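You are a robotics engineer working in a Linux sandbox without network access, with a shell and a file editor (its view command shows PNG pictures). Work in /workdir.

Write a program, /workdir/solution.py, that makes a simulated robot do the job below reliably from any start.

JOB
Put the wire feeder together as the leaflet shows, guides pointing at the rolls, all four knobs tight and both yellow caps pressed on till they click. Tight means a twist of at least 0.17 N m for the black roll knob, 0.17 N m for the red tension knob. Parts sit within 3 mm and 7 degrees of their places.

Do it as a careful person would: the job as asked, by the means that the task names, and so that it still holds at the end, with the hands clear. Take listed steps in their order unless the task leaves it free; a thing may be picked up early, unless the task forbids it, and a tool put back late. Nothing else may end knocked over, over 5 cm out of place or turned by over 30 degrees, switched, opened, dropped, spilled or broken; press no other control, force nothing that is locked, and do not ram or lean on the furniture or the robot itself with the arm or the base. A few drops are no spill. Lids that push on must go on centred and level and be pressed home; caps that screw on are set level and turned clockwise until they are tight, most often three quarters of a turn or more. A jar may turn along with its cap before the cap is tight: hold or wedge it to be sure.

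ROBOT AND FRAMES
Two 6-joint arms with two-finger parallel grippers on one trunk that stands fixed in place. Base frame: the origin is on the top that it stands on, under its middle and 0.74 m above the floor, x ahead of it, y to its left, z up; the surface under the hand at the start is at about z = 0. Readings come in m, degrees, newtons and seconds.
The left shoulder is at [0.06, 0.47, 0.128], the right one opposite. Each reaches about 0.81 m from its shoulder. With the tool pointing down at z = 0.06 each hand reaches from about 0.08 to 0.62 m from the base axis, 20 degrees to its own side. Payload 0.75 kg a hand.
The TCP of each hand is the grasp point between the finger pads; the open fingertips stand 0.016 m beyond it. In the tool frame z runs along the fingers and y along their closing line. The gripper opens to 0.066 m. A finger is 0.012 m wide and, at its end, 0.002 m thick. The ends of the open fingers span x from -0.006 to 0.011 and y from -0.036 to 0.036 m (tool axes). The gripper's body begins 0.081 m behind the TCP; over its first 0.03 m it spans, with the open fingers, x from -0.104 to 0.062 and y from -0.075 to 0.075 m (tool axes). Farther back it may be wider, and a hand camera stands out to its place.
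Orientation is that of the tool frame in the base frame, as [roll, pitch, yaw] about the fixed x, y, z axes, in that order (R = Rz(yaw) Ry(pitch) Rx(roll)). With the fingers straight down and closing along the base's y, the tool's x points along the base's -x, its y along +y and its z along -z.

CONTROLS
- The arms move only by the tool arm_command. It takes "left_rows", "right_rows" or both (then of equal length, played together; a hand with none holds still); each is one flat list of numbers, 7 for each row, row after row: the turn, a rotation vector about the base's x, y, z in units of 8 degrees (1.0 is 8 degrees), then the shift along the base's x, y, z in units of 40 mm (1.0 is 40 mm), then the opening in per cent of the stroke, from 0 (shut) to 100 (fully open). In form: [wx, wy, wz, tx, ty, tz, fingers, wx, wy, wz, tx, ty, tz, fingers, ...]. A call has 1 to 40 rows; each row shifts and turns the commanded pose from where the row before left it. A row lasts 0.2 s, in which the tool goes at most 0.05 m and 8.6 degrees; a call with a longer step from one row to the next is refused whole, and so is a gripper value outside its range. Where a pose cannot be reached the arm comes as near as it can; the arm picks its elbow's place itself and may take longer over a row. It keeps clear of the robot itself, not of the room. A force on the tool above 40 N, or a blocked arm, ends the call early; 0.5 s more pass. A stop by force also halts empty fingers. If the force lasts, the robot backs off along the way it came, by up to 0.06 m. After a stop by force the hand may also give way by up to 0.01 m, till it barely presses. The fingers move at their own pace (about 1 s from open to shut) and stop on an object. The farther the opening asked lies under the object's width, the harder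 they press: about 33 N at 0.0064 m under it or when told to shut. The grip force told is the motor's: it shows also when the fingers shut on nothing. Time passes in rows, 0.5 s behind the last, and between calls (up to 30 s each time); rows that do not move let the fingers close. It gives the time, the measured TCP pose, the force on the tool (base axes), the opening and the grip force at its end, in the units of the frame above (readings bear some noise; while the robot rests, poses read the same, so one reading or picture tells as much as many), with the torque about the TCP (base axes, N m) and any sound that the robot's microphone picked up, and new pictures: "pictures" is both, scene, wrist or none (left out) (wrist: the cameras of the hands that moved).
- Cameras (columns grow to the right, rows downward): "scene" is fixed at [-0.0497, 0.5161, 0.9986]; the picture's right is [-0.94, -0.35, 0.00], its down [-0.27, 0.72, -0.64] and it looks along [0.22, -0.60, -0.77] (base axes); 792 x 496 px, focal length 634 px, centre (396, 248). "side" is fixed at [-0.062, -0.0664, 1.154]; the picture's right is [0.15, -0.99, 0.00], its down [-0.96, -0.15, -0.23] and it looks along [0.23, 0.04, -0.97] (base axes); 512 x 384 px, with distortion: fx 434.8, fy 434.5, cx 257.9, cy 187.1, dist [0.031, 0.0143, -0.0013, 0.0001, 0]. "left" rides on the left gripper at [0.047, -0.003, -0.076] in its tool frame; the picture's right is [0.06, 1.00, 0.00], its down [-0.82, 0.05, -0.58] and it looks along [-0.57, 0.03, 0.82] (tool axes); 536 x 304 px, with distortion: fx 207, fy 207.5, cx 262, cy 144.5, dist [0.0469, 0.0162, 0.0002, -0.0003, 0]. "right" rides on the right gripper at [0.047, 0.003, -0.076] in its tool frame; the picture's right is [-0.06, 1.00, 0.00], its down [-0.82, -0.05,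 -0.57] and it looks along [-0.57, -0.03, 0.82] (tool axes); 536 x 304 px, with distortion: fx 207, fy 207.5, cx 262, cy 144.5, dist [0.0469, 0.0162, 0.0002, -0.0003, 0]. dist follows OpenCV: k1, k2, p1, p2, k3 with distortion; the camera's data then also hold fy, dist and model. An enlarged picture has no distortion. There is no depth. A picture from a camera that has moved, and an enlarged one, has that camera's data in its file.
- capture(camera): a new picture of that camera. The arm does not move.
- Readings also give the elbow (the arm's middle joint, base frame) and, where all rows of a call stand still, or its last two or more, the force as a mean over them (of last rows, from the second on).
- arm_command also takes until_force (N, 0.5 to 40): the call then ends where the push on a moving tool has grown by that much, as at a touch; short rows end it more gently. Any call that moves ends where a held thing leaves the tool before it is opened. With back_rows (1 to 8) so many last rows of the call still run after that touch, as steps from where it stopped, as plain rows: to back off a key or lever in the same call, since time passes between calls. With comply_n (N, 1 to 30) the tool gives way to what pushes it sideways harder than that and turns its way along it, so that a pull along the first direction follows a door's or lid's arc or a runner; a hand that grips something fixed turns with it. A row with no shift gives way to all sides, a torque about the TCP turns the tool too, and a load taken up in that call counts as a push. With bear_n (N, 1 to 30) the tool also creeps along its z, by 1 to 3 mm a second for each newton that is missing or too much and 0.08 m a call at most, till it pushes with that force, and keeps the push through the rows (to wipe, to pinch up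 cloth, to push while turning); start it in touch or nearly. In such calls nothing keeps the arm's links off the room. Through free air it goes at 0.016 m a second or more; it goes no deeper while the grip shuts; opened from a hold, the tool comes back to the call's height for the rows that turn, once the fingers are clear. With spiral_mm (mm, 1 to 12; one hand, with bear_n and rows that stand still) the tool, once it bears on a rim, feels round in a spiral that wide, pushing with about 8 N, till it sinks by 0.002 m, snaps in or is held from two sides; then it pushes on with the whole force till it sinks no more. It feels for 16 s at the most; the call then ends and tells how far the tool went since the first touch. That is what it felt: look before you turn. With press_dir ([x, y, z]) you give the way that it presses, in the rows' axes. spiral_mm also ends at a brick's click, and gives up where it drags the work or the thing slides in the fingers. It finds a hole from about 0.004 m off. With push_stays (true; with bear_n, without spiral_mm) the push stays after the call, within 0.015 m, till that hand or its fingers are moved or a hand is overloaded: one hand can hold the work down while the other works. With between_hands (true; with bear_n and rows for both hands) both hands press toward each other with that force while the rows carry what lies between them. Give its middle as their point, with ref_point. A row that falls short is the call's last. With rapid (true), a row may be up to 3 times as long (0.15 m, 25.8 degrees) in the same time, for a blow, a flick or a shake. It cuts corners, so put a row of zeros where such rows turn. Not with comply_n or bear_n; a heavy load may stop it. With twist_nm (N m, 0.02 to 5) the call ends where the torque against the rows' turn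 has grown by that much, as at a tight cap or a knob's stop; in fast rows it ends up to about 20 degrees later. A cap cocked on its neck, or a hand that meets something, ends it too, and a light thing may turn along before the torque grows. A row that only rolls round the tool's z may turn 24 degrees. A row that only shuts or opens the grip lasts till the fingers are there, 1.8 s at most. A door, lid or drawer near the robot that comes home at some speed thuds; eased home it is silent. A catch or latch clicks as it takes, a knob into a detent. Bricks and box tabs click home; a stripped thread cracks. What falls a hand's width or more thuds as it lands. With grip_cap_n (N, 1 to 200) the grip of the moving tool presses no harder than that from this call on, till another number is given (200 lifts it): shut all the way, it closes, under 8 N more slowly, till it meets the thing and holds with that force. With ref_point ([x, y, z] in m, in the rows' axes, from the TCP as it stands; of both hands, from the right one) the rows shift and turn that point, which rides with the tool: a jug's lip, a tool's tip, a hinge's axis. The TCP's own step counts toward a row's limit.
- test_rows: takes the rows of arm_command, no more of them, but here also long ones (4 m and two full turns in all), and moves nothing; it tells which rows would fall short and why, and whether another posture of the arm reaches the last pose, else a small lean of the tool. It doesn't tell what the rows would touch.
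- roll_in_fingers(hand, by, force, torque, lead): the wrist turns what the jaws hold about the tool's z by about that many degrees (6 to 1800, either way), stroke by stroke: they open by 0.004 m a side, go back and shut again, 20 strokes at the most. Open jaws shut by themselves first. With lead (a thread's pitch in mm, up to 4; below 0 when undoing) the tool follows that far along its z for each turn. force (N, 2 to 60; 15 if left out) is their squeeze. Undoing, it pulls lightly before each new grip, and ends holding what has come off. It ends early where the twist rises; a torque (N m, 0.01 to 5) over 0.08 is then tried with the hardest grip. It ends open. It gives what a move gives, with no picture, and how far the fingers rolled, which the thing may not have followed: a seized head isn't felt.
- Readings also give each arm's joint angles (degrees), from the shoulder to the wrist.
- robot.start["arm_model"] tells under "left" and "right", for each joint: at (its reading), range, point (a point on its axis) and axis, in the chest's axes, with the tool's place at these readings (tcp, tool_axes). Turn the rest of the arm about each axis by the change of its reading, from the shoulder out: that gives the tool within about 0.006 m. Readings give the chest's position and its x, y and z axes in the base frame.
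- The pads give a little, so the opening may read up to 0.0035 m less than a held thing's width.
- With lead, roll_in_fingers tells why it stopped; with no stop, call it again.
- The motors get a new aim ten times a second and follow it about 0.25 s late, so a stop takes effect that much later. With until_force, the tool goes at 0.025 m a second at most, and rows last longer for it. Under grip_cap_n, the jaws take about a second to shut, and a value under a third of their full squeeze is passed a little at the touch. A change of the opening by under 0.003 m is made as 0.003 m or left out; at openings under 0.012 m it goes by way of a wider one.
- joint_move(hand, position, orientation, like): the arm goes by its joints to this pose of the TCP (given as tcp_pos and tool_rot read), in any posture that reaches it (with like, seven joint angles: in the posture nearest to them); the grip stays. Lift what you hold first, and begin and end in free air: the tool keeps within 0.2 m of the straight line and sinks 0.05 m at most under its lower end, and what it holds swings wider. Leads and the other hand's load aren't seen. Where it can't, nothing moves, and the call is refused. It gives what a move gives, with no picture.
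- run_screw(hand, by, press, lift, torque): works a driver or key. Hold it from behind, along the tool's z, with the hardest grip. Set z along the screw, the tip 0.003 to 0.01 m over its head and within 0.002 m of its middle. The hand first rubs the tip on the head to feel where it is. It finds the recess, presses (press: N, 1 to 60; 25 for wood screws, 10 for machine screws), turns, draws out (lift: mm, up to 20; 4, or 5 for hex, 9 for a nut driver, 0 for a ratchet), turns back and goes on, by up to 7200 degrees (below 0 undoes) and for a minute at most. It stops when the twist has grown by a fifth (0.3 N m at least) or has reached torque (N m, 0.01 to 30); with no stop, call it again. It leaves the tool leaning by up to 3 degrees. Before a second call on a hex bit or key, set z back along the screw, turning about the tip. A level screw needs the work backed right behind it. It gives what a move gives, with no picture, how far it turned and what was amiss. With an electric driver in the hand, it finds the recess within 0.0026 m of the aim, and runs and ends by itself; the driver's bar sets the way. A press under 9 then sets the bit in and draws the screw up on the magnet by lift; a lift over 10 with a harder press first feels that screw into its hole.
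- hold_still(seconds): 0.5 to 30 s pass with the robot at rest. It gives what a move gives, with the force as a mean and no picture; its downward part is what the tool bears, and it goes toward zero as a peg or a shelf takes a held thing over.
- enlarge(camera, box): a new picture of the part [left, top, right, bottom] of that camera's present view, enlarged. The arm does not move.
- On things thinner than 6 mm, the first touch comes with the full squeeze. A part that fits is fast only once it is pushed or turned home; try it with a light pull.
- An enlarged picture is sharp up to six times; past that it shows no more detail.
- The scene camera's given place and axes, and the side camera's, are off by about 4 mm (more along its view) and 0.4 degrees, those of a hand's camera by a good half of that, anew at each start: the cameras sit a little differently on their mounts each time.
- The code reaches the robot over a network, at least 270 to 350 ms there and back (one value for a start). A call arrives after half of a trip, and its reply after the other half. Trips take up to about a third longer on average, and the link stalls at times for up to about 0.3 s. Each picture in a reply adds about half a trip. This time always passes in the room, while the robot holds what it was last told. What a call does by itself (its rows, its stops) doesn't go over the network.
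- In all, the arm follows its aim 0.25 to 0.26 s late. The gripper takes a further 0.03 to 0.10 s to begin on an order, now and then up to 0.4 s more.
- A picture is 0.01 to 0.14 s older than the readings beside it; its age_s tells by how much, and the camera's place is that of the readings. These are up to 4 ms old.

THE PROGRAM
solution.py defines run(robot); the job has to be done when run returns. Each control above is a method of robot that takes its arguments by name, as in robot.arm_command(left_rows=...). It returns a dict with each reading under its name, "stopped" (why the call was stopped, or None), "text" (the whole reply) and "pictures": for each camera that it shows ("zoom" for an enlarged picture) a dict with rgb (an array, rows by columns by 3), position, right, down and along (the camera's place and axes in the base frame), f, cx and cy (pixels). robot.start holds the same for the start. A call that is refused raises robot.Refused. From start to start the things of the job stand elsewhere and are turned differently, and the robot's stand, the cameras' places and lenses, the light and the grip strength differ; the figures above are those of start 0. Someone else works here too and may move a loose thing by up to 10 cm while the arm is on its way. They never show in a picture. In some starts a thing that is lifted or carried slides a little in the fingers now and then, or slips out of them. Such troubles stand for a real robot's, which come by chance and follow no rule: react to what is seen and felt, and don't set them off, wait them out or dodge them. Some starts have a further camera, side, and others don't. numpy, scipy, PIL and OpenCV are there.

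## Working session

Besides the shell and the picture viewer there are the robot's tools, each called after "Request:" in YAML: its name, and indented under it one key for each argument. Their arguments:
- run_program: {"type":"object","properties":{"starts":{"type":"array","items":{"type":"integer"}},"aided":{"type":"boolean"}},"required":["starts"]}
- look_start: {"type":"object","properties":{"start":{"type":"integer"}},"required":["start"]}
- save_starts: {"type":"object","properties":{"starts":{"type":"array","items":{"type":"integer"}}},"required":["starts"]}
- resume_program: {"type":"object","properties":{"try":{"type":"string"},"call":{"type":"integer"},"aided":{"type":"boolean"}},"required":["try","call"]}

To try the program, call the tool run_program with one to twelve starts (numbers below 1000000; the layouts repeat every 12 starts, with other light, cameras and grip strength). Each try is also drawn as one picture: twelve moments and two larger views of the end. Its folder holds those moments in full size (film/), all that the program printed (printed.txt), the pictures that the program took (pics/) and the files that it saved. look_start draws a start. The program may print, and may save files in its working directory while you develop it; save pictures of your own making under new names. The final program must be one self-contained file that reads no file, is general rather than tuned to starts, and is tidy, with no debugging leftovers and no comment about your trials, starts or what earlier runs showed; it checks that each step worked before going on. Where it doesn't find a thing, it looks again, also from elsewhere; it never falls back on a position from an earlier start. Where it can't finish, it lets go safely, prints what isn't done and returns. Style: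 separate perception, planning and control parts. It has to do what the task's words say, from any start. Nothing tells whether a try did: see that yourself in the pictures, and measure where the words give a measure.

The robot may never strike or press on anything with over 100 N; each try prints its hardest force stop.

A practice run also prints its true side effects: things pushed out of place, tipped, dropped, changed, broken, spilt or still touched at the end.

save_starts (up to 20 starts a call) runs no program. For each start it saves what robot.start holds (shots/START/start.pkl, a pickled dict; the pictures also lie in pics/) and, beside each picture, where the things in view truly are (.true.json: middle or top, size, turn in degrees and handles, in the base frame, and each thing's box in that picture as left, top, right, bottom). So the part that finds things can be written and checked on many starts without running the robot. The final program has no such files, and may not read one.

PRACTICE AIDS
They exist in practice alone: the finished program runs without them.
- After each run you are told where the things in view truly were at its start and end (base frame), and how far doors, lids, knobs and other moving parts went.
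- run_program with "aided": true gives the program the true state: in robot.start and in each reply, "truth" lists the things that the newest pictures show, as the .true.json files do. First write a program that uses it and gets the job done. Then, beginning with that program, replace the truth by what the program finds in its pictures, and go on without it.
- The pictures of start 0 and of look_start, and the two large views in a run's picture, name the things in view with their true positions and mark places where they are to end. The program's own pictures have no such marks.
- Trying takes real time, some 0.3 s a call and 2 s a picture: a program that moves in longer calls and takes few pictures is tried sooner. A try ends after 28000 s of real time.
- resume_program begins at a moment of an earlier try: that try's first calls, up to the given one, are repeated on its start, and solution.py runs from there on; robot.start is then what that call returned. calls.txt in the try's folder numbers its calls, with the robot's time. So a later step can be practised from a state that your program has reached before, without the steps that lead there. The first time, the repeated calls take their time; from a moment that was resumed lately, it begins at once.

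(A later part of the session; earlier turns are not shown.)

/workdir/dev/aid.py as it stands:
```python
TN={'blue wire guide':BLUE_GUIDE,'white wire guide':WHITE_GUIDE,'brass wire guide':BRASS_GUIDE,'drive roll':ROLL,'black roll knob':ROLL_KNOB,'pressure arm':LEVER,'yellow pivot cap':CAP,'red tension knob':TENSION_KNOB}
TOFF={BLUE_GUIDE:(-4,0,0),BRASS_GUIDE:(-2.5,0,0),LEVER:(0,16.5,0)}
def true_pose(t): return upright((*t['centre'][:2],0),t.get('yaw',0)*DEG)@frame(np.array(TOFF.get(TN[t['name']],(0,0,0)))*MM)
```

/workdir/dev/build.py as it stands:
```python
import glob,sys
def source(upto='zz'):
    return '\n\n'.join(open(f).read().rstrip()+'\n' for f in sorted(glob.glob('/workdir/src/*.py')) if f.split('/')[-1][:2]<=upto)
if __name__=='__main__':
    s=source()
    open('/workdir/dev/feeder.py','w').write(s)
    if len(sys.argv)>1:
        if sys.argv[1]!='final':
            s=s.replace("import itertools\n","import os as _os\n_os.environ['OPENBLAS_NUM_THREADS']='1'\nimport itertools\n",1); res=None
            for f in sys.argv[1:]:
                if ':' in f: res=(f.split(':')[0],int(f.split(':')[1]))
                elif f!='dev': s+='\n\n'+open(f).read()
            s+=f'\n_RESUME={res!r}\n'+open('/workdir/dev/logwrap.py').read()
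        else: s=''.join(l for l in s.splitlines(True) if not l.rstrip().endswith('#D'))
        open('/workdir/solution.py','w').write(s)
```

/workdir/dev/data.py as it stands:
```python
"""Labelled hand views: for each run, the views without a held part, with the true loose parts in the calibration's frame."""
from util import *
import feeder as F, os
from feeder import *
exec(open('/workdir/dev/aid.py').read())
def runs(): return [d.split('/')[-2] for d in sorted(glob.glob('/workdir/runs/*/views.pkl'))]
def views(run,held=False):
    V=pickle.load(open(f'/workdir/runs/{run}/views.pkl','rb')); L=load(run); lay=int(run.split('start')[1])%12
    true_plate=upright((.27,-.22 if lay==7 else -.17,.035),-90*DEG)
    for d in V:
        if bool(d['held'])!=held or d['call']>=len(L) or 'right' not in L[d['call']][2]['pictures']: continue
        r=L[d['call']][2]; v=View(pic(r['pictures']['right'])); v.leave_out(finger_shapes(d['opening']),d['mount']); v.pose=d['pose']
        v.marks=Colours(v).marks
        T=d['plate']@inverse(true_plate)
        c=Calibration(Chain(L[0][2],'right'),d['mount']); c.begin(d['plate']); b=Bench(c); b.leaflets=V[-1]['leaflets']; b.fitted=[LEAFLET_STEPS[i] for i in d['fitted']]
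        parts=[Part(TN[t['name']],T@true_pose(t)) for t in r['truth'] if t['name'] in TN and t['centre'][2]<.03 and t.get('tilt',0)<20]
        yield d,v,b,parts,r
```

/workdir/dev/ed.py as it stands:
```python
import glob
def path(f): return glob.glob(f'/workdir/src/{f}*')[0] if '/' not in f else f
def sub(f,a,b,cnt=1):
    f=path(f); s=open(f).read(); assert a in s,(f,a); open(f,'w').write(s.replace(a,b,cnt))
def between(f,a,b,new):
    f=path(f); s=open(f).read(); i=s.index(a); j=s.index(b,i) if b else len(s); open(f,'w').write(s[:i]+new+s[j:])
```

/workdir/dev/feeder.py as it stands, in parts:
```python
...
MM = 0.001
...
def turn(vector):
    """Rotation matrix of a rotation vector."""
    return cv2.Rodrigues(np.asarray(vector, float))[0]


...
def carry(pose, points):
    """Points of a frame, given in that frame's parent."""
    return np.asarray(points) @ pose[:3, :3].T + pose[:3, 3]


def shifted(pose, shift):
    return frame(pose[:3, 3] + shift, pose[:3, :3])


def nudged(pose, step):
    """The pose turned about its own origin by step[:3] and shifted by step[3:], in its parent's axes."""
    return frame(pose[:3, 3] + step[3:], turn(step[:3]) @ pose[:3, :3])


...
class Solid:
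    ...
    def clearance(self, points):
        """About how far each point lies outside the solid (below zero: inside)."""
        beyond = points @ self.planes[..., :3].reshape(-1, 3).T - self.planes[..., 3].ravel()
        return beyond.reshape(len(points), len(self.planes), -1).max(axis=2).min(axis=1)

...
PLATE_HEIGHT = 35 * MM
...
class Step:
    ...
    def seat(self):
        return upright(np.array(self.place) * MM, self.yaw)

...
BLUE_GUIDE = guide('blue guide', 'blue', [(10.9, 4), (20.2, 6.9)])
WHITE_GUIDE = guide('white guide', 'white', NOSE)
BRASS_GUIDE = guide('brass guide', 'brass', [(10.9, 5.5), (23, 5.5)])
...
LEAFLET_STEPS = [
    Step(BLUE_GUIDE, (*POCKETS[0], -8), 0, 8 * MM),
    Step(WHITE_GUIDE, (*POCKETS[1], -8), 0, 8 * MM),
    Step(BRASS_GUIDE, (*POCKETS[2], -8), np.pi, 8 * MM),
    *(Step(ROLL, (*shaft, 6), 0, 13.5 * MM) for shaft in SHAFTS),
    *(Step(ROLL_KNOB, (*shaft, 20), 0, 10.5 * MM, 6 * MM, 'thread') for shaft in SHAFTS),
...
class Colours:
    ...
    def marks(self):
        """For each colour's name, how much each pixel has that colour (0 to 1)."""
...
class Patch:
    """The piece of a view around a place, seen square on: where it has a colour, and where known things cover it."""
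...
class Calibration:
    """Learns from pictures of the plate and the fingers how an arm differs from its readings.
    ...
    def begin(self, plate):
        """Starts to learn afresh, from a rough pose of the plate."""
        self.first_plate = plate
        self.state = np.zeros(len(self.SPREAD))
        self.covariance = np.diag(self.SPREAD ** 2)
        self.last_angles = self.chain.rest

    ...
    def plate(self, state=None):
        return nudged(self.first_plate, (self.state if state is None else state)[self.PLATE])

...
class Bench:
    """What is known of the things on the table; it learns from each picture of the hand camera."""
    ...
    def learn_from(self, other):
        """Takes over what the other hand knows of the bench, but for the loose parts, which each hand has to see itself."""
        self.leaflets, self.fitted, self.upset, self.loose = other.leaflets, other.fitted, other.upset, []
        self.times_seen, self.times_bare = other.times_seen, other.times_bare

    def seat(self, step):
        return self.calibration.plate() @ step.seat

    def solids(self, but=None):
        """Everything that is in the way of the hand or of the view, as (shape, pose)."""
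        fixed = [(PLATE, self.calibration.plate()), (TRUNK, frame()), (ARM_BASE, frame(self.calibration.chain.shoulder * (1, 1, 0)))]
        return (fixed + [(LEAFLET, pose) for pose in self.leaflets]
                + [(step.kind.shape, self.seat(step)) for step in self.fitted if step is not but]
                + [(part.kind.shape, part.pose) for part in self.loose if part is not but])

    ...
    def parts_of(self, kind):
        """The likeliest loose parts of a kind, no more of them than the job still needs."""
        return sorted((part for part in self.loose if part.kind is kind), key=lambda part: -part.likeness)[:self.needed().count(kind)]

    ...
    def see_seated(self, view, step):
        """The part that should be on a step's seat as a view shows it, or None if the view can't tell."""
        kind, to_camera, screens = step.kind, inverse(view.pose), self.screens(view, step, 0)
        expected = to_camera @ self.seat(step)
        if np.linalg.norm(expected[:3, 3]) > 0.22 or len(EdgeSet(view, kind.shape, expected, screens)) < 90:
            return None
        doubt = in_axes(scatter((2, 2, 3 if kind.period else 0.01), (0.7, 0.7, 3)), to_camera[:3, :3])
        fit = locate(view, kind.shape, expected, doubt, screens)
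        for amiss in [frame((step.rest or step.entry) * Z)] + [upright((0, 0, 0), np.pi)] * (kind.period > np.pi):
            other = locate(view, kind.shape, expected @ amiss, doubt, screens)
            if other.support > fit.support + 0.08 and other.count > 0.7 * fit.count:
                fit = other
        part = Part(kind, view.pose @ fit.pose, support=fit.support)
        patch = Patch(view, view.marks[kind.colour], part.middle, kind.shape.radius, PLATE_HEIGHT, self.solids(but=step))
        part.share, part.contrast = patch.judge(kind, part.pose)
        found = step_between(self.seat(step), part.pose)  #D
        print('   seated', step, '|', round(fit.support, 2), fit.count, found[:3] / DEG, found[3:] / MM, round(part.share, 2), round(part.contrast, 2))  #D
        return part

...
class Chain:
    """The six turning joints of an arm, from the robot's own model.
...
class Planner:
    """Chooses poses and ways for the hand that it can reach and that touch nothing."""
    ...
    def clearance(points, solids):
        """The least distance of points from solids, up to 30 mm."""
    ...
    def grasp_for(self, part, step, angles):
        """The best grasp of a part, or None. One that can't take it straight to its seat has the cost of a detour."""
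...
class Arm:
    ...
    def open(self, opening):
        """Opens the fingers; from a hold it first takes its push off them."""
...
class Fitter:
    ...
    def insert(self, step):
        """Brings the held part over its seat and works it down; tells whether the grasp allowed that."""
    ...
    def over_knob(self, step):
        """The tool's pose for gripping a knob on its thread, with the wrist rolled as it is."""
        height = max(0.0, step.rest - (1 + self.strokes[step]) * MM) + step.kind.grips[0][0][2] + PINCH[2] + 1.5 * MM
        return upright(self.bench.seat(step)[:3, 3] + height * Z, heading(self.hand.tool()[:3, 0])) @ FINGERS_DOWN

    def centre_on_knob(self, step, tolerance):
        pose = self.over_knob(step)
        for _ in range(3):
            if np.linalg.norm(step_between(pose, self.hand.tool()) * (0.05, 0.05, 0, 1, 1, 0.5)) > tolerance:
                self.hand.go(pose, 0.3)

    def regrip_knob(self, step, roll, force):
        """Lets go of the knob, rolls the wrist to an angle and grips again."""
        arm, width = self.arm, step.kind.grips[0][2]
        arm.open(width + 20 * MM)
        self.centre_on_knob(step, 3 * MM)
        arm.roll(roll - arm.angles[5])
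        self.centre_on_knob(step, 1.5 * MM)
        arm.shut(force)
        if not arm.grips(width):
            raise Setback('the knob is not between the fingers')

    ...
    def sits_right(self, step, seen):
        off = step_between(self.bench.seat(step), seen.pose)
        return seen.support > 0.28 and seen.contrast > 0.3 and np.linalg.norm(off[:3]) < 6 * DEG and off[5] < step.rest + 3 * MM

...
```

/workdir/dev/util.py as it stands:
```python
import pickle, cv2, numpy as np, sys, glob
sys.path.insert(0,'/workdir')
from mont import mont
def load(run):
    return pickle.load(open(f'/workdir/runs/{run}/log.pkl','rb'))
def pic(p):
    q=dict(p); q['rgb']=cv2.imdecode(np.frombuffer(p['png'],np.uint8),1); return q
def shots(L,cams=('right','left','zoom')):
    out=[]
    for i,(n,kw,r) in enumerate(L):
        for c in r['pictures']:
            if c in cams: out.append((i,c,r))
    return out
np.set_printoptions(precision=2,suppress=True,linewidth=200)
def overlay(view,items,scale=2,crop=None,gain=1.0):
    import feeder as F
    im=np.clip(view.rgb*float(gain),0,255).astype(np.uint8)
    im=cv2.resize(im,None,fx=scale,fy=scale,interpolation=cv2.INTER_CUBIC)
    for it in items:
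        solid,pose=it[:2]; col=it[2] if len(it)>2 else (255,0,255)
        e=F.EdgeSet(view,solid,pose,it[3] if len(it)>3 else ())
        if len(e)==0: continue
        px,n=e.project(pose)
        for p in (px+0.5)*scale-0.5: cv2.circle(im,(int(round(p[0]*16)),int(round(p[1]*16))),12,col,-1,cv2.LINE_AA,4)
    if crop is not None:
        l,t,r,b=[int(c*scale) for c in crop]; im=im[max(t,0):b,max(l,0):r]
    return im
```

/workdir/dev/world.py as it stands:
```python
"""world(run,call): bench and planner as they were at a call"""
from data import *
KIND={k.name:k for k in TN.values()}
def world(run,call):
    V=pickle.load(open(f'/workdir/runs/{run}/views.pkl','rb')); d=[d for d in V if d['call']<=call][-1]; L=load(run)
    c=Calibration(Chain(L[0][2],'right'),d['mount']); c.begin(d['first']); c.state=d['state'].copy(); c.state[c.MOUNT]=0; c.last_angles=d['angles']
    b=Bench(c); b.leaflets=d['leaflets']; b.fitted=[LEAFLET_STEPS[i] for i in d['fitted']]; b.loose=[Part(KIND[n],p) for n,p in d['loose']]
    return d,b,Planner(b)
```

```bash
cd /workdir/dev; cat > /tmp/e4.py <<'E'
import sys; sys.path.insert(0,'/workdir/dev')
from ed import *
sub('70','''    def centre_on_knob(self, step, tolerance):
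        pose = self.over_knob(step)
''','''    def centre_on_knob(self, step, tolerance, rise=0.0):
        pose = shifted(self.over_knob(step), rise * Z)
''')
sub('70','''        """Lets go of the knob, rolls the wrist to an angle and grips again."""''','''        """Lets go of the knob, rolls the wrist to an angle with the fingers raised clear of the guides, and grips again."""''')
sub('70','self.centre_on_knob(step, 3 * MM)','self.centre_on_knob(step, 3 * MM, 9 * MM)')
E
python3 /tmp/e4.py; python3 build.py; cat > t17.py <<'E'
from data import *
for run in [r for r in runs() if r>='012']:
    L=load(run); V=pickle.load(open(f'/workdir/runs/{run}/views.pkl','rb')); out={}; first={}; moved={}
    for d in V:
        if d['call']>=len(L): continue
        for t in L[d['call']][2].get('truth',[]):
            k=TN.get(t['name'])
            if k in (BLUE_GUIDE,WHITE_GUIDE,BRASS_GUIDE):
                if [BLUE_GUIDE,WHITE_GUIDE,BRASS_GUIDE].index(k) in d['fitted'] and (t['tilt']>1 or t['centre'][2]>.0425): out.setdefault(t['name'][:5],[]).append((d['call'],t['tilt']))
            elif k is None:
                c=np.array(t.get('centre') or t.get('top')); key=(t['name'],c[1]>0)
                m=np.linalg.norm(c-first.setdefault(key,c))
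                if m>.0015: moved[key]=round(m,3)
    if out or moved: print(run,{k:(v[0],v[-1]) for k,v in out.items()},moved)
E
python3 t17.py; grep -h -B1 "INSPECT" ../runs/018_*/out.txt | grep seated | cut -c1-130
```

```text
012_start8 {} {('leaflet', np.False_): np.float64(0.023)}
014_start29 {'white': ((69, 90), (73, 90))} {}
014_start31 {'blue ': ((40, 180), (44, 180))} {}
018_start41 {'white': ((209, 16), (299, 16))} {}
   seated red tension knob (outlet side) | 0.7 238 [ 0.1 -0.1 -0. ] [ 0.1  0.3 -0.2] 1.0 0.84
   seated red tension knob (inlet side) | 0.6 238 [ 0.4 -0.4 -0. ] [ 0.  -0.1  1.8] 1.0 0.83
   seated yellow cap (inlet side) | 0.72 137 [ 0.1 -0.4  0. ] [0.1 0.1 0.7] 0.87 0.64
   seated black roll knob (outlet side) | 0.52 189 [-0.1 -0.5 -0. ] [0.2 0.1 1.5] 0.95 0.99
   seated black roll knob (inlet side) | 0.55 189 [ 0.9 -0.7  0. ] [0.3 0.3 1.3] 0.95 0.99
   seated brass guide (outlet side) | 0.59 177 [-1.9 -0.4 -0.4] [ 1.2 -0.2 -3.3] 1.0 0.73
   seated white guide (middle) | 0.81 179 [-0.4 -1.4  0.2] [0.7 0.2 0.6] 1.0 0.92
   seated red tension knob (outlet side) | 0.65 241 [-0.   0.2 -0. ] [-0.2 -0.4  1.4] 1.0 0.89
   seated red tension knob (inlet side) | 0.65 241 [-0.2 -0.5 -0. ] [ 0.6  0.  -0.1] 1.0 0.89
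   seated yellow cap (inlet side) | 0.68 137 [ 0.1 -0.4  0. ] [0.1 0.1 1.1] 1.0 0.75
   seated black roll knob (outlet side) | 0.53 194 [-0.5 -0.1  0. ] [ 0.2 -0.   1. ] 0.95 0.98
   seated black roll knob (inlet side) | 0.52 192 [-0.5 -0.5  0. ] [ 0.2 -0.1  1.9] 0.95 0.98
   seated brass guide (outlet side) | 0.58 178 [-0.7  0.1  0.3] [ 1.   0.6 -2.1] 1.0 0.68
   seated white guide (middle) | 0.77 175 [ 0.3 -1.4  0.1] [0.8 0.2 0.5] 1.0 0.9
   seated red tension knob (outlet side) | 0.72 240 [-0.  -0.2 -0. ] [-0.   0.5 -0. ] 1.0 0.88
   seated red tension knob (inlet side) | 0.72 241 [-0.  -0.1  0. ] [-0.3 -0.2  1.4] 1.0 0.86
   seated yellow cap (inlet side) | 0.81 138 [ 0.  -0.8  0. ] [-0.3  0.   1.2] 1.0 0.67
   seated black roll knob (outlet side) | 0.69 191 [ 0.1 -0.3 -0. ] [-0.3  0.2  1.2] 0.95 0.98
   seated black roll knob (inlet side) | 0.73 191 [ 0.5 -0.4 -0. ] [-0.2  0.2  0.2] 0.95 0.98
   seated white guide (middle) | 0.75 113 [ 0.2 -1.3 -0.7] [0.5 0.5 0.4] 0.6 0.78
   seated blue guide (inlet side) | 0.67 132 [1.6 2.3 0.6] [-1.  -0.2 -5.8] 0.0 -0.0
   seated brass guide (outlet side) | 0.68 135 [-1.9 -1.5 -0.4] [-0.9  0.9 -6.3] 0.0 0.0
   seated red tension knob (outlet side) | 0.68 246 [ 0.3  0.3 -0. ] [-0.1  0.2  0.2] 0.98 0.89
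   seated red tension knob (inlet side) | 0.69 233 [-0.   0.1 -0. ] [-0.7  0.2 -0.5] 0.94 0.79
   seated yellow cap (inlet side) | 0.85 137 [-0.  -0.4  0. ] [0.1 0.3 1. ] 1.0 0.63
   seated black roll knob (outlet side) | 0.72 193 [-0.3  0.   0. ] [-0.2 -0.  -0. ] 0.95 0.98
   seated black roll knob (inlet side) | 0.69 193 [ 0.4 -0.3  0. ] [-0.1  0.2  0.1] 0.95 0.97
   seated brass guide (outlet side) | 0.59 187 [-1.5 -1.9 -0.4] [ 0.   0.6 -4.6] 1.0 0.73
   seated white guide (middle) | 0.72 178 [-0.1 -0.3  0.4] [-0.8  0.  -1.4] 0.98 0.63
   seated red tension knob (outlet side) | 0.71 243 [0.3 0.6 0. ] [-0.   0.3 -0. ] 1.0 0.88
   seated red tension knob (inlet side) | 0.67 222 [ 0.4  0.3 -0. ] [-0.7  0.5 -0.8] 0.94 0.81
   seated yellow cap (inlet side) | 0.83 139 [-0.4 -0.1  0. ] [-0.2  0.2  0.2] 0.86 0.55
   seated black roll knob (outlet side) | 0.7 193 [-0.8  0.4  0. ] [-0.2 -0.  -0.1] 0.95 0.98
   seated black roll knob (inlet side) | 0.68 193 [ 0.4 -0.1 -0. ] [-0.2 -0.   0.5] 0.95 0.98
   seated brass guide (outlet side) | 0.59 186 [-0.9 -1.5 -0.8] [-0.1  0.8 -4.3] 1.0 0.74
   seated white guide (middle) | 0.73 178 [-0.2  0.5  0.6] [-0.3  0.3 -0.9] 0.98 0.64
   seated white guide (middle) | 0.84 170 [-11.2   6.9  -0.3] [0.  1.3 1.7] 1.0 0.8
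   seated brass guide (outlet side) | 0.72 119 [ 0.2 -2.8  0. ] [-1.   1.7 -7.1] 0.0 0.0
   seated red tension knob (outlet side) | 0.63 247 [-0.2 -0.2  0. ] [-0.4 -0.1  0.7] 0.98 0.88
   seated red tension knob (inlet side) | 0.67 218 [-0.4  0.1  0. ] [-0.9  0.1 -0.7] 0.94 0.77
   seated white guide (middle) | 0.66 180 [-0.5  0.6 -0. ] [-1.1  0.6 -0.8] 0.97 0.61
   seated black roll knob (outlet side) | 0.68 194 [-0.8  0.  -0. ] [-0.4 -0.1  0.4] 0.95 0.96
   seated black roll knob (inlet side) | 0.67 193 [ 0.2 -0.1 -0. ] [-0.6  0.3 -0.9] 0.95 0.98
   seated brass guide (outlet side) | 0.6 188 [-1.7 -2.7 -0.8] [-0.4  0.1 -3.8] 1.0 0.73
   seated yellow cap (outlet side) | 0.67 134 [-0.1  0.7  0. ] [-0.8 -0.2 -0.7] 0.85 0.29
   seated red tension knob (outlet side) | 0.68 239 [ 0.4 -0.8  0. ] [ 0.5 -0.1  0.1] 1.0 0.76
   seated red tension knob (inlet side) | 0.64 223 [0.9 1.4 0. ] [-1.2  0.6 -0.7] 0.94 0.65
   seated yellow cap (inlet side) | 0.68 137 [ 0.3 -0.5  0. ] [0.3 0.2 0.4] 0.87 0.56
   seated white guide (middle) | 0.77 184 [ 0.6 -0.8 -0.1] [0.5 0.2 1. ] 0.98 0.9
   seated yellow cap (inlet side) | 0.73 134 [-0.7  0.5 -0. ] [-0.3  0.2  0.3] 0.85 0.25
   seated red tension knob (outlet side) | 0.69 238 [ 0.6 -0.   0. ] [0.4 0.3 0. ] 1.0 0.85
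   seated red tension knob (inlet side) | 0.65 219 [-0.6  0.4  0. ] [ 0.7 -0.1 -1.6] 0.94 0.85
   seated yellow cap (inlet side) | 0.79 137 [-0.1 -0.2 -0. ] [ 0.3 -0.   0.6] 0.86 0.6
   seated black roll knob (outlet side) | 0.62 190 [-0.5 -0.7 -0. ] [ 0.4 -0.7  3.8] 1.0 0.99
   seated black roll knob (inlet side) | 0.51 191 [-0.1 -0.3  0. ] [0.5 0.2 1.3] 0.95 0.98
   seated brass guide (outlet side) | 0.62 175 [-2.1  0.1 -0.3] [ 0.6 -0.4 -3.8] 1.0 0.74
   seated white guide (middle) | 0.84 154 [-0.2 -0.7  0.3] [0.6 0.3 0.3] 1.0 0.87
   seated red tension knob (outlet side) | 0.68 240 [ 0.4  0.5 -0. ] [-0.1  0.2  0.3] 1.0 0.85
   seated red tension knob (inlet side) | 0.6 242 [0.3 0.5 0. ] [ 0.  -0.   0.5] 1.0 0.84
   seated yellow cap (inlet side) | 0.69 137 [ 0.2 -0.4  0. ] [0.1 0.1 0.7] 0.86 0.66
   seated black roll knob (outlet side) | 0.56 192 [-0.9 -0.6  0. ] [0.4 0.  0.9] 0.95 0.99
   seated black roll knob (inlet side) | 0.52 193 [-1.  -0.9  0. ] [0.5 0.1 0.4] 0.95 0.98
   seated brass guide (outlet side) | 0.6 175 [-1.7  0.9 -0.1] [ 0.8 -0.2 -3.6] 1.0 0.71
   seated white guide (middle) | 0.81 178 [ 0.3 -1.2 -0. ] [0.9 0.4 0.5] 0.99 0.9
   seated brass guide (outlet side) | 0.65 124 [ 0.  -0.9 -0.7] [-1.   1.4 -6.1] 0.0 0.0
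   seated red tension knob (outlet side) | 0.6 247 [ 0.2  0.7 -0. ] [-0.1  0.4 -0.5] 0.95 0.88
   seated red tension knob (inlet side) | 0.61 241 [ 0.   0.7 -0. ] [-0.9  0.2 -0.6] 0.94 0.78
   seated yellow cap (inlet side) | 0.74 139 [ 0.   0.5 -0. ] [-0.3  0.5 -0.8] 0.85 0.44
   seated black roll knob (inlet side) | 0.67 106 [ 1.5 -0.1 -0. ] [0.3 0.5 1.1] 0.64 0.92
   seated white guide (middle) | 0.79 97 [ 0.3 -0.5 -0.8] [0.3 0.5 0. ] 0.52 0.84
   seated red tension knob (outlet side) | 0.61 239 [ 0.7 -0.2  0. ] [-0.2  0.3  0.7] 1.0 0.83
   seated red tension knob (inlet side) | 0.56 241 [-0.1  0.  -0. ] [ 0.   0.5 -0.4] 0.94 0.83
   seated yellow cap (inlet side) | 0.71 139 [ 0.1 -0.9  0. ] [0.1 0.3 0.9] 0.87 0.58
   seated black roll knob (outlet side) | 0.49 192 [-0.2 -0.7 -0. ] [0.  0.2 0.3] 0.95 0.98
   seated black roll knob (inlet side) | 0.44 190 [ 0.8 -0.5 -0. ] [0.1 0.2 2.4] 1.0 0.98
   seated brass guide (outlet side) | 0.57 177 [-2.7 -0.8  0. ] [ 1.1  0.1 -4. ] 1.0 0.77
   seated white guide (middle) | 0.74 179 [-0.4 -1.6  0.2] [ 0.7 -0.4  1.3] 1.0 0.82
   seated red tension knob (outlet side) | 0.66 241 [ 0.4  0.1 -0. ] [ 0.2 -0.3  0.7] 1.0 0.88
   seated red tension knob (inlet side) | 0.63 217 [-0.1  0.   0. ] [ 0.7  0.1 -1.4] 0.94 0.84
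   seated yellow cap (inlet side) | 0.74 138 [ 0.2 -0.1 -0. ] [ 0.3 -0.   0.4] 0.87 0.63
   seated black roll knob (outlet side) | 0.5 193 [ 0.7  0.5 -0. ] [ 0.5  0.3 -0. ] 0.95 0.97
   seated black roll knob (inlet side) | 0.48 194 [-0.6 -0.5  0. ] [ 0.7  0.2 -0.1] 0.95 0.98
   seated brass guide (outlet side) | 0.6 178 [-2.1  0.5  0.2] [ 1.1 -0.2 -3.8] 1.0 0.72
   seated white guide (middle) | 0.81 178 [-0.2 -1.1 -0. ] [0.9 0.1 0.8] 0.99 0.86
```

```bash
cd /workdir/dev; cat > t18.py <<'E'
import glob,re,numpy as np
np.set_printoptions(precision=2,suppress=True,linewidth=200)
S={};I={}
for f in glob.glob('/workdir/runs/0*/out.txt'):
    if f.split('/')[-2]<'013': continue
    ins=None
    for l in open(f):
        if l.startswith('  INSPECT'): ins=l[10:].strip()
        m=re.match(r'\s+seated ((.*) \(.*\)) \| (.*)',l)
        if m:
            v=[float(x) for x in re.findall(r'-?\d+\.?\d*',m[3])]
            row=(v[0],v[-1],np.linalg.norm(v[2:5]),v[7],v[-2])
            S.setdefault(m[2],[]).append(row)
            if ins==m[1]: I.setdefault(m[2],[]).append(row); ins=None
for k in S:
    a=np.array(S[k]); print(k,len(a),'support',np.percentile(a[:,0],[0,2,10,50]),'contrast',np.percentile(a[:,1],[0,2,10,50]),'tilt',np.percentile(a[:,2],[98,100]),'z',np.percentile(a[:,3],[0,98,100]))
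    bad=a[(a[:,0]<.35)|(a[:,1]<.4)]; print('   ',[tuple(map(float,r[[0,1,4]])) for r in bad][:24])
E
python3 t18.py
```

```text
blue guide 221 support [0.42 0.5  0.56 0.64] contrast [-0.01  0.71  0.8   0.89] tilt [  2.79 178.16] z [-14.8   0.3   1. ]
    [(0.46, -0.0, 0.04), (0.42, -0.01, 0.05), (0.5, 0.0, 0.0), (0.67, -0.0, 0.0)]
white guide 273 support [0.29 0.61 0.66 0.74] contrast [0.   0.49 0.59 0.77] tilt [ 2.86 13.19] z [-16.7    1.41   2.  ]
    [(0.59, 0.0, 0.0), (0.44, -0.0, 0.0), (0.29, 0.0, 0.0)]
brass guide 128 support [0.48 0.52 0.56 0.6 ] contrast [0.   0.   0.62 0.72] tilt [3.35 4.08] z [-7.1  -0.46 -0.2 ]
    [(0.71, 0.0, 0.0), (0.72, 0.0, 0.0), (0.65, 0.0, 0.0), (0.68, 0.0, 0.0), (0.72, 0.0, 0.0), (0.73, 0.0, 0.0)]
drive roll 88 support [0.61 0.62 0.65 0.71] contrast [0.91 0.92 0.95 0.97] tilt [4.03 5.23] z [-1.7   1.73  1.9 ]
    []
black roll knob 119 support [0.37 0.39 0.43 0.53] contrast [0.89 0.92 0.95 0.97] tilt [2.2  2.68] z [-6.2   3.09  4.9 ]
    []
pressure arm 96 support [0.18 0.24 0.63 0.73] contrast [0.05 0.22 0.83 0.91] tilt [2.28 2.9 ] z [-3.5   0.56  5.6 ]
    [(0.2, 0.05, 0.42), (0.25, 0.06, 0.35), (0.18, 0.24, 0.38)]
yellow cap 120 support [0.39 0.49 0.64 0.72] contrast [0.   0.07 0.4  0.59] tilt [4.06 5.59] z [-4.8   2.36  3.  ]
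    [(0.7, 0.36, 0.85), (0.67, 0.36, 0.85), (0.67, 0.29, 0.85), (0.67, 0.26, 0.84), (0.66, 0.18, 0.84), (0.78, 0.36, 0.84), (0.55, 0.0, 0.79), (0.46, 0.0, 0.83), (0.39, 0.0, 0.82), (0.73, 0.25, 0.85), (0.75, 0.21, 0.85), (0.72, 0.34, 0.83)]
red tension knob 108 support [0.55 0.58 0.61 0.67] contrast [0.65 0.74 0.77 0.84] tilt [1.12 1.7 ] z [-1.6   1.99  2.3 ]
    []
```

```bash
cd /workdir/dev; cat > /tmp/e5.py <<'E'
import sys; sys.path.insert(0,'/workdir/dev')
from ed import *
sub('45','''        patch = Patch(view, view.marks[kind.colour], part.middle, kind.shape.radius, PLATE_HEIGHT, self.solids(but=step))
''','''        middle = carry(self.seat(step), kind.shape.middle)
        patch = Patch(view, view.marks[kind.colour], middle, kind.shape.radius, PLATE_HEIGHT, self.solids(but=step))
''')
sub('70','''        return seen.support > 0.28 and seen.contrast > 0.3 and np''','''        return seen.contrast > 0.1 and seen.likeness > 0.75 and np''')
E
python3 /tmp/e5.py; python3 build.py; cat > t19.py <<'E'
from data import *
for run in [r for r in runs() if r>='012']:
    L=load(run); V=pickle.load(open(f'/workdir/runs/{run}/views.pkl','rb')); st=[(t['name'],np.array(t['centre'])) for t in L[0][2]['truth'] if t['name'] in TN]
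    touched=set(); seen=[]
    for d in V:
        if d['call']>=len(L): continue
        T=[t for t in L[d['call']][2].get('truth',[]) if t['name'] in TN and t['centre'][2]<.02]
        for t in T:
            c=np.array(t['centre'])
            if all(np.linalg.norm(c-p)>.004 for n,p in st if n==t['name']):
                gone=[p for n,p in st if n==t['name'] and all(np.linalg.norm(p-x['centre'])>.004 for x in T)]
                near=np.linalg.norm(d['tool'][:2,3]-c[:2])
                if near>.03 and t['tilt']<5 and not prevheld: seen.append((d['call'],t['name'],gone[-1][:2] if gone else None,c[:2]))
                st=[(n,p) for n,p in st if not any(p is g for g in gone)]+[(t['name'],c)]
        prevheld=bool(d['held'])
    if seen: print(run,seen)
E
python3 t19.py | sed 's/array//g' | cut -c1-260
```

```text
012_start6 [(245, 'pressure arm', ([ 0.1, -0.2]), ([ 0.1, -0.2]))]
012_start8 [(533, 'pressure arm', ([ 0.2, -0.1]), ([ 0.2, -0.2]))]
013_start16 [(433, 'red tension knob', ([ 0.4, -0.5]), ([ 0.3, -0.4]))]
014_start28 [(110, 'black roll knob', ([0.3, 0. ]), ([0.2, 0. ]))]
018_start27 [(306, 'pressure arm', ([ 0.4, -0.1]), ([ 0.5, -0.1]))]
018_start41 [(319, 'pressure arm', ([ 0. , -0.3]), ([ 0.1, -0.2]))]
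018_start42 [(402, 'red tension knob', ([ 0.3, -0.4]), ([ 0.2, -0.5]))]
018_start78 [(512, 'red tension knob', ([ 0.3, -0.4]), ([ 0.3, -0.4]))]
```

```bash
cd /workdir/dev; cat > t20.py <<'E'
from world import *
import time
rng=np.random.default_rng(int(sys.argv[1])); R=[r for r in runs() if r>='018' or r.startswith('013')]; t0=time.time(); n=0; out=[]
np.set_printoptions(precision=0)
while time.time()-t0<400:
    run=R[rng.integers(len(R))]
    heads=[int(l.split()[-1]) for l in open(f'/workdir/runs/{run}/out.txt') if l.startswith('=====') and 'last' not in l]
    d,b,P=world(run,heads[rng.integers(len(heads))]); step=next((s for s in LEAFLET_STEPS if s not in b.fitted),None)
    if step is None or not b.parts_of(step.kind): continue
    part=b.parts_of(step.kind)[0]; p0=part.pose
    ch=Chain(load(run)[0][2],'left'); c=Calibration(ch,d['mount']); c.begin(b.calibration.plate()); b2=Bench(c); b2.learn_from(b); b2.loose=b.loose; P2=Planner(b2)
    for k in range(4):
        part.pose=nudged(p0,np.r_[0,0,rng.uniform(-.5,.5),turn(Z*rng.uniform(0,6.28))@X*rng.uniform(.04,.1)])
        room=Planner.clearance(carry(part.pose,part.kind.shape.points)+2*MM*Z,b.solids(but=part))
        if room<4*MM: continue
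        g=P.grasp_for(part,step,d['angles']); cost=g.cost if g else np.inf; n+=1
        if cost>10:
            g2=P2.grasp_for(part,step,ch.rest); print(run,part.kind.name,part.middle/MM,'room',round(room/MM),'right',round(cost,1),'left',g2 and round(g2.cost,1))
print(n)
E
export OPENBLAS_NUM_THREADS=1; python3 t20.py 0 > ../tmp/s0.txt & python3 t20.py 1 > ../tmp/s1.txt; wait; cat ../tmp/s0.txt ../tmp/s1.txt | cut -d' ' -f2- | sort | awk '{print}' | head -90
```

```text
385
black roll knob [340. 252.   9.] room 30 right inf left 3.1
black roll knob [428. 221.   9.] room 8 right inf left 4.6
black roll knob [432. 205.   9.] room 5 right inf left 5.9
yellow cap [ 347. -281.    8.] room 6 right 11.3 left NoneTraceback (most recent call last):
  File "/workdir/dev/t20.py", line 8, in <module>
    d,b,P=world(run,heads[rng.integers(len(heads))]); step=next((s for s in LEAFLET_STEPS if s not in b.fitted),None)
          ~~~~~^^^^^^^^^^^^^^^^^^^^^^^^^^^^^^^^^^^^^
  File "/workdir/dev/world.py", line 5, in world
    V=pickle.load(open(f'/workdir/runs/{run}/views.pkl','rb')); d=[d for d in V if d['call']<=call][-1]; L=load(run)
                                                                  ~~~~~~~~~~~~~~~~~~~~~~~~~~~~~~~~~^^^^
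IndexError: list index out of range
```

```bash
cd /workdir; python3 dev/build.py dev dev/drop.py; rm -rf tmp/src_019; cp -r src tmp/src_019; python3 -c "import ast;ast.parse(open('solution.py').read())"; grep -c DROP solution.py
```

```text
11
```

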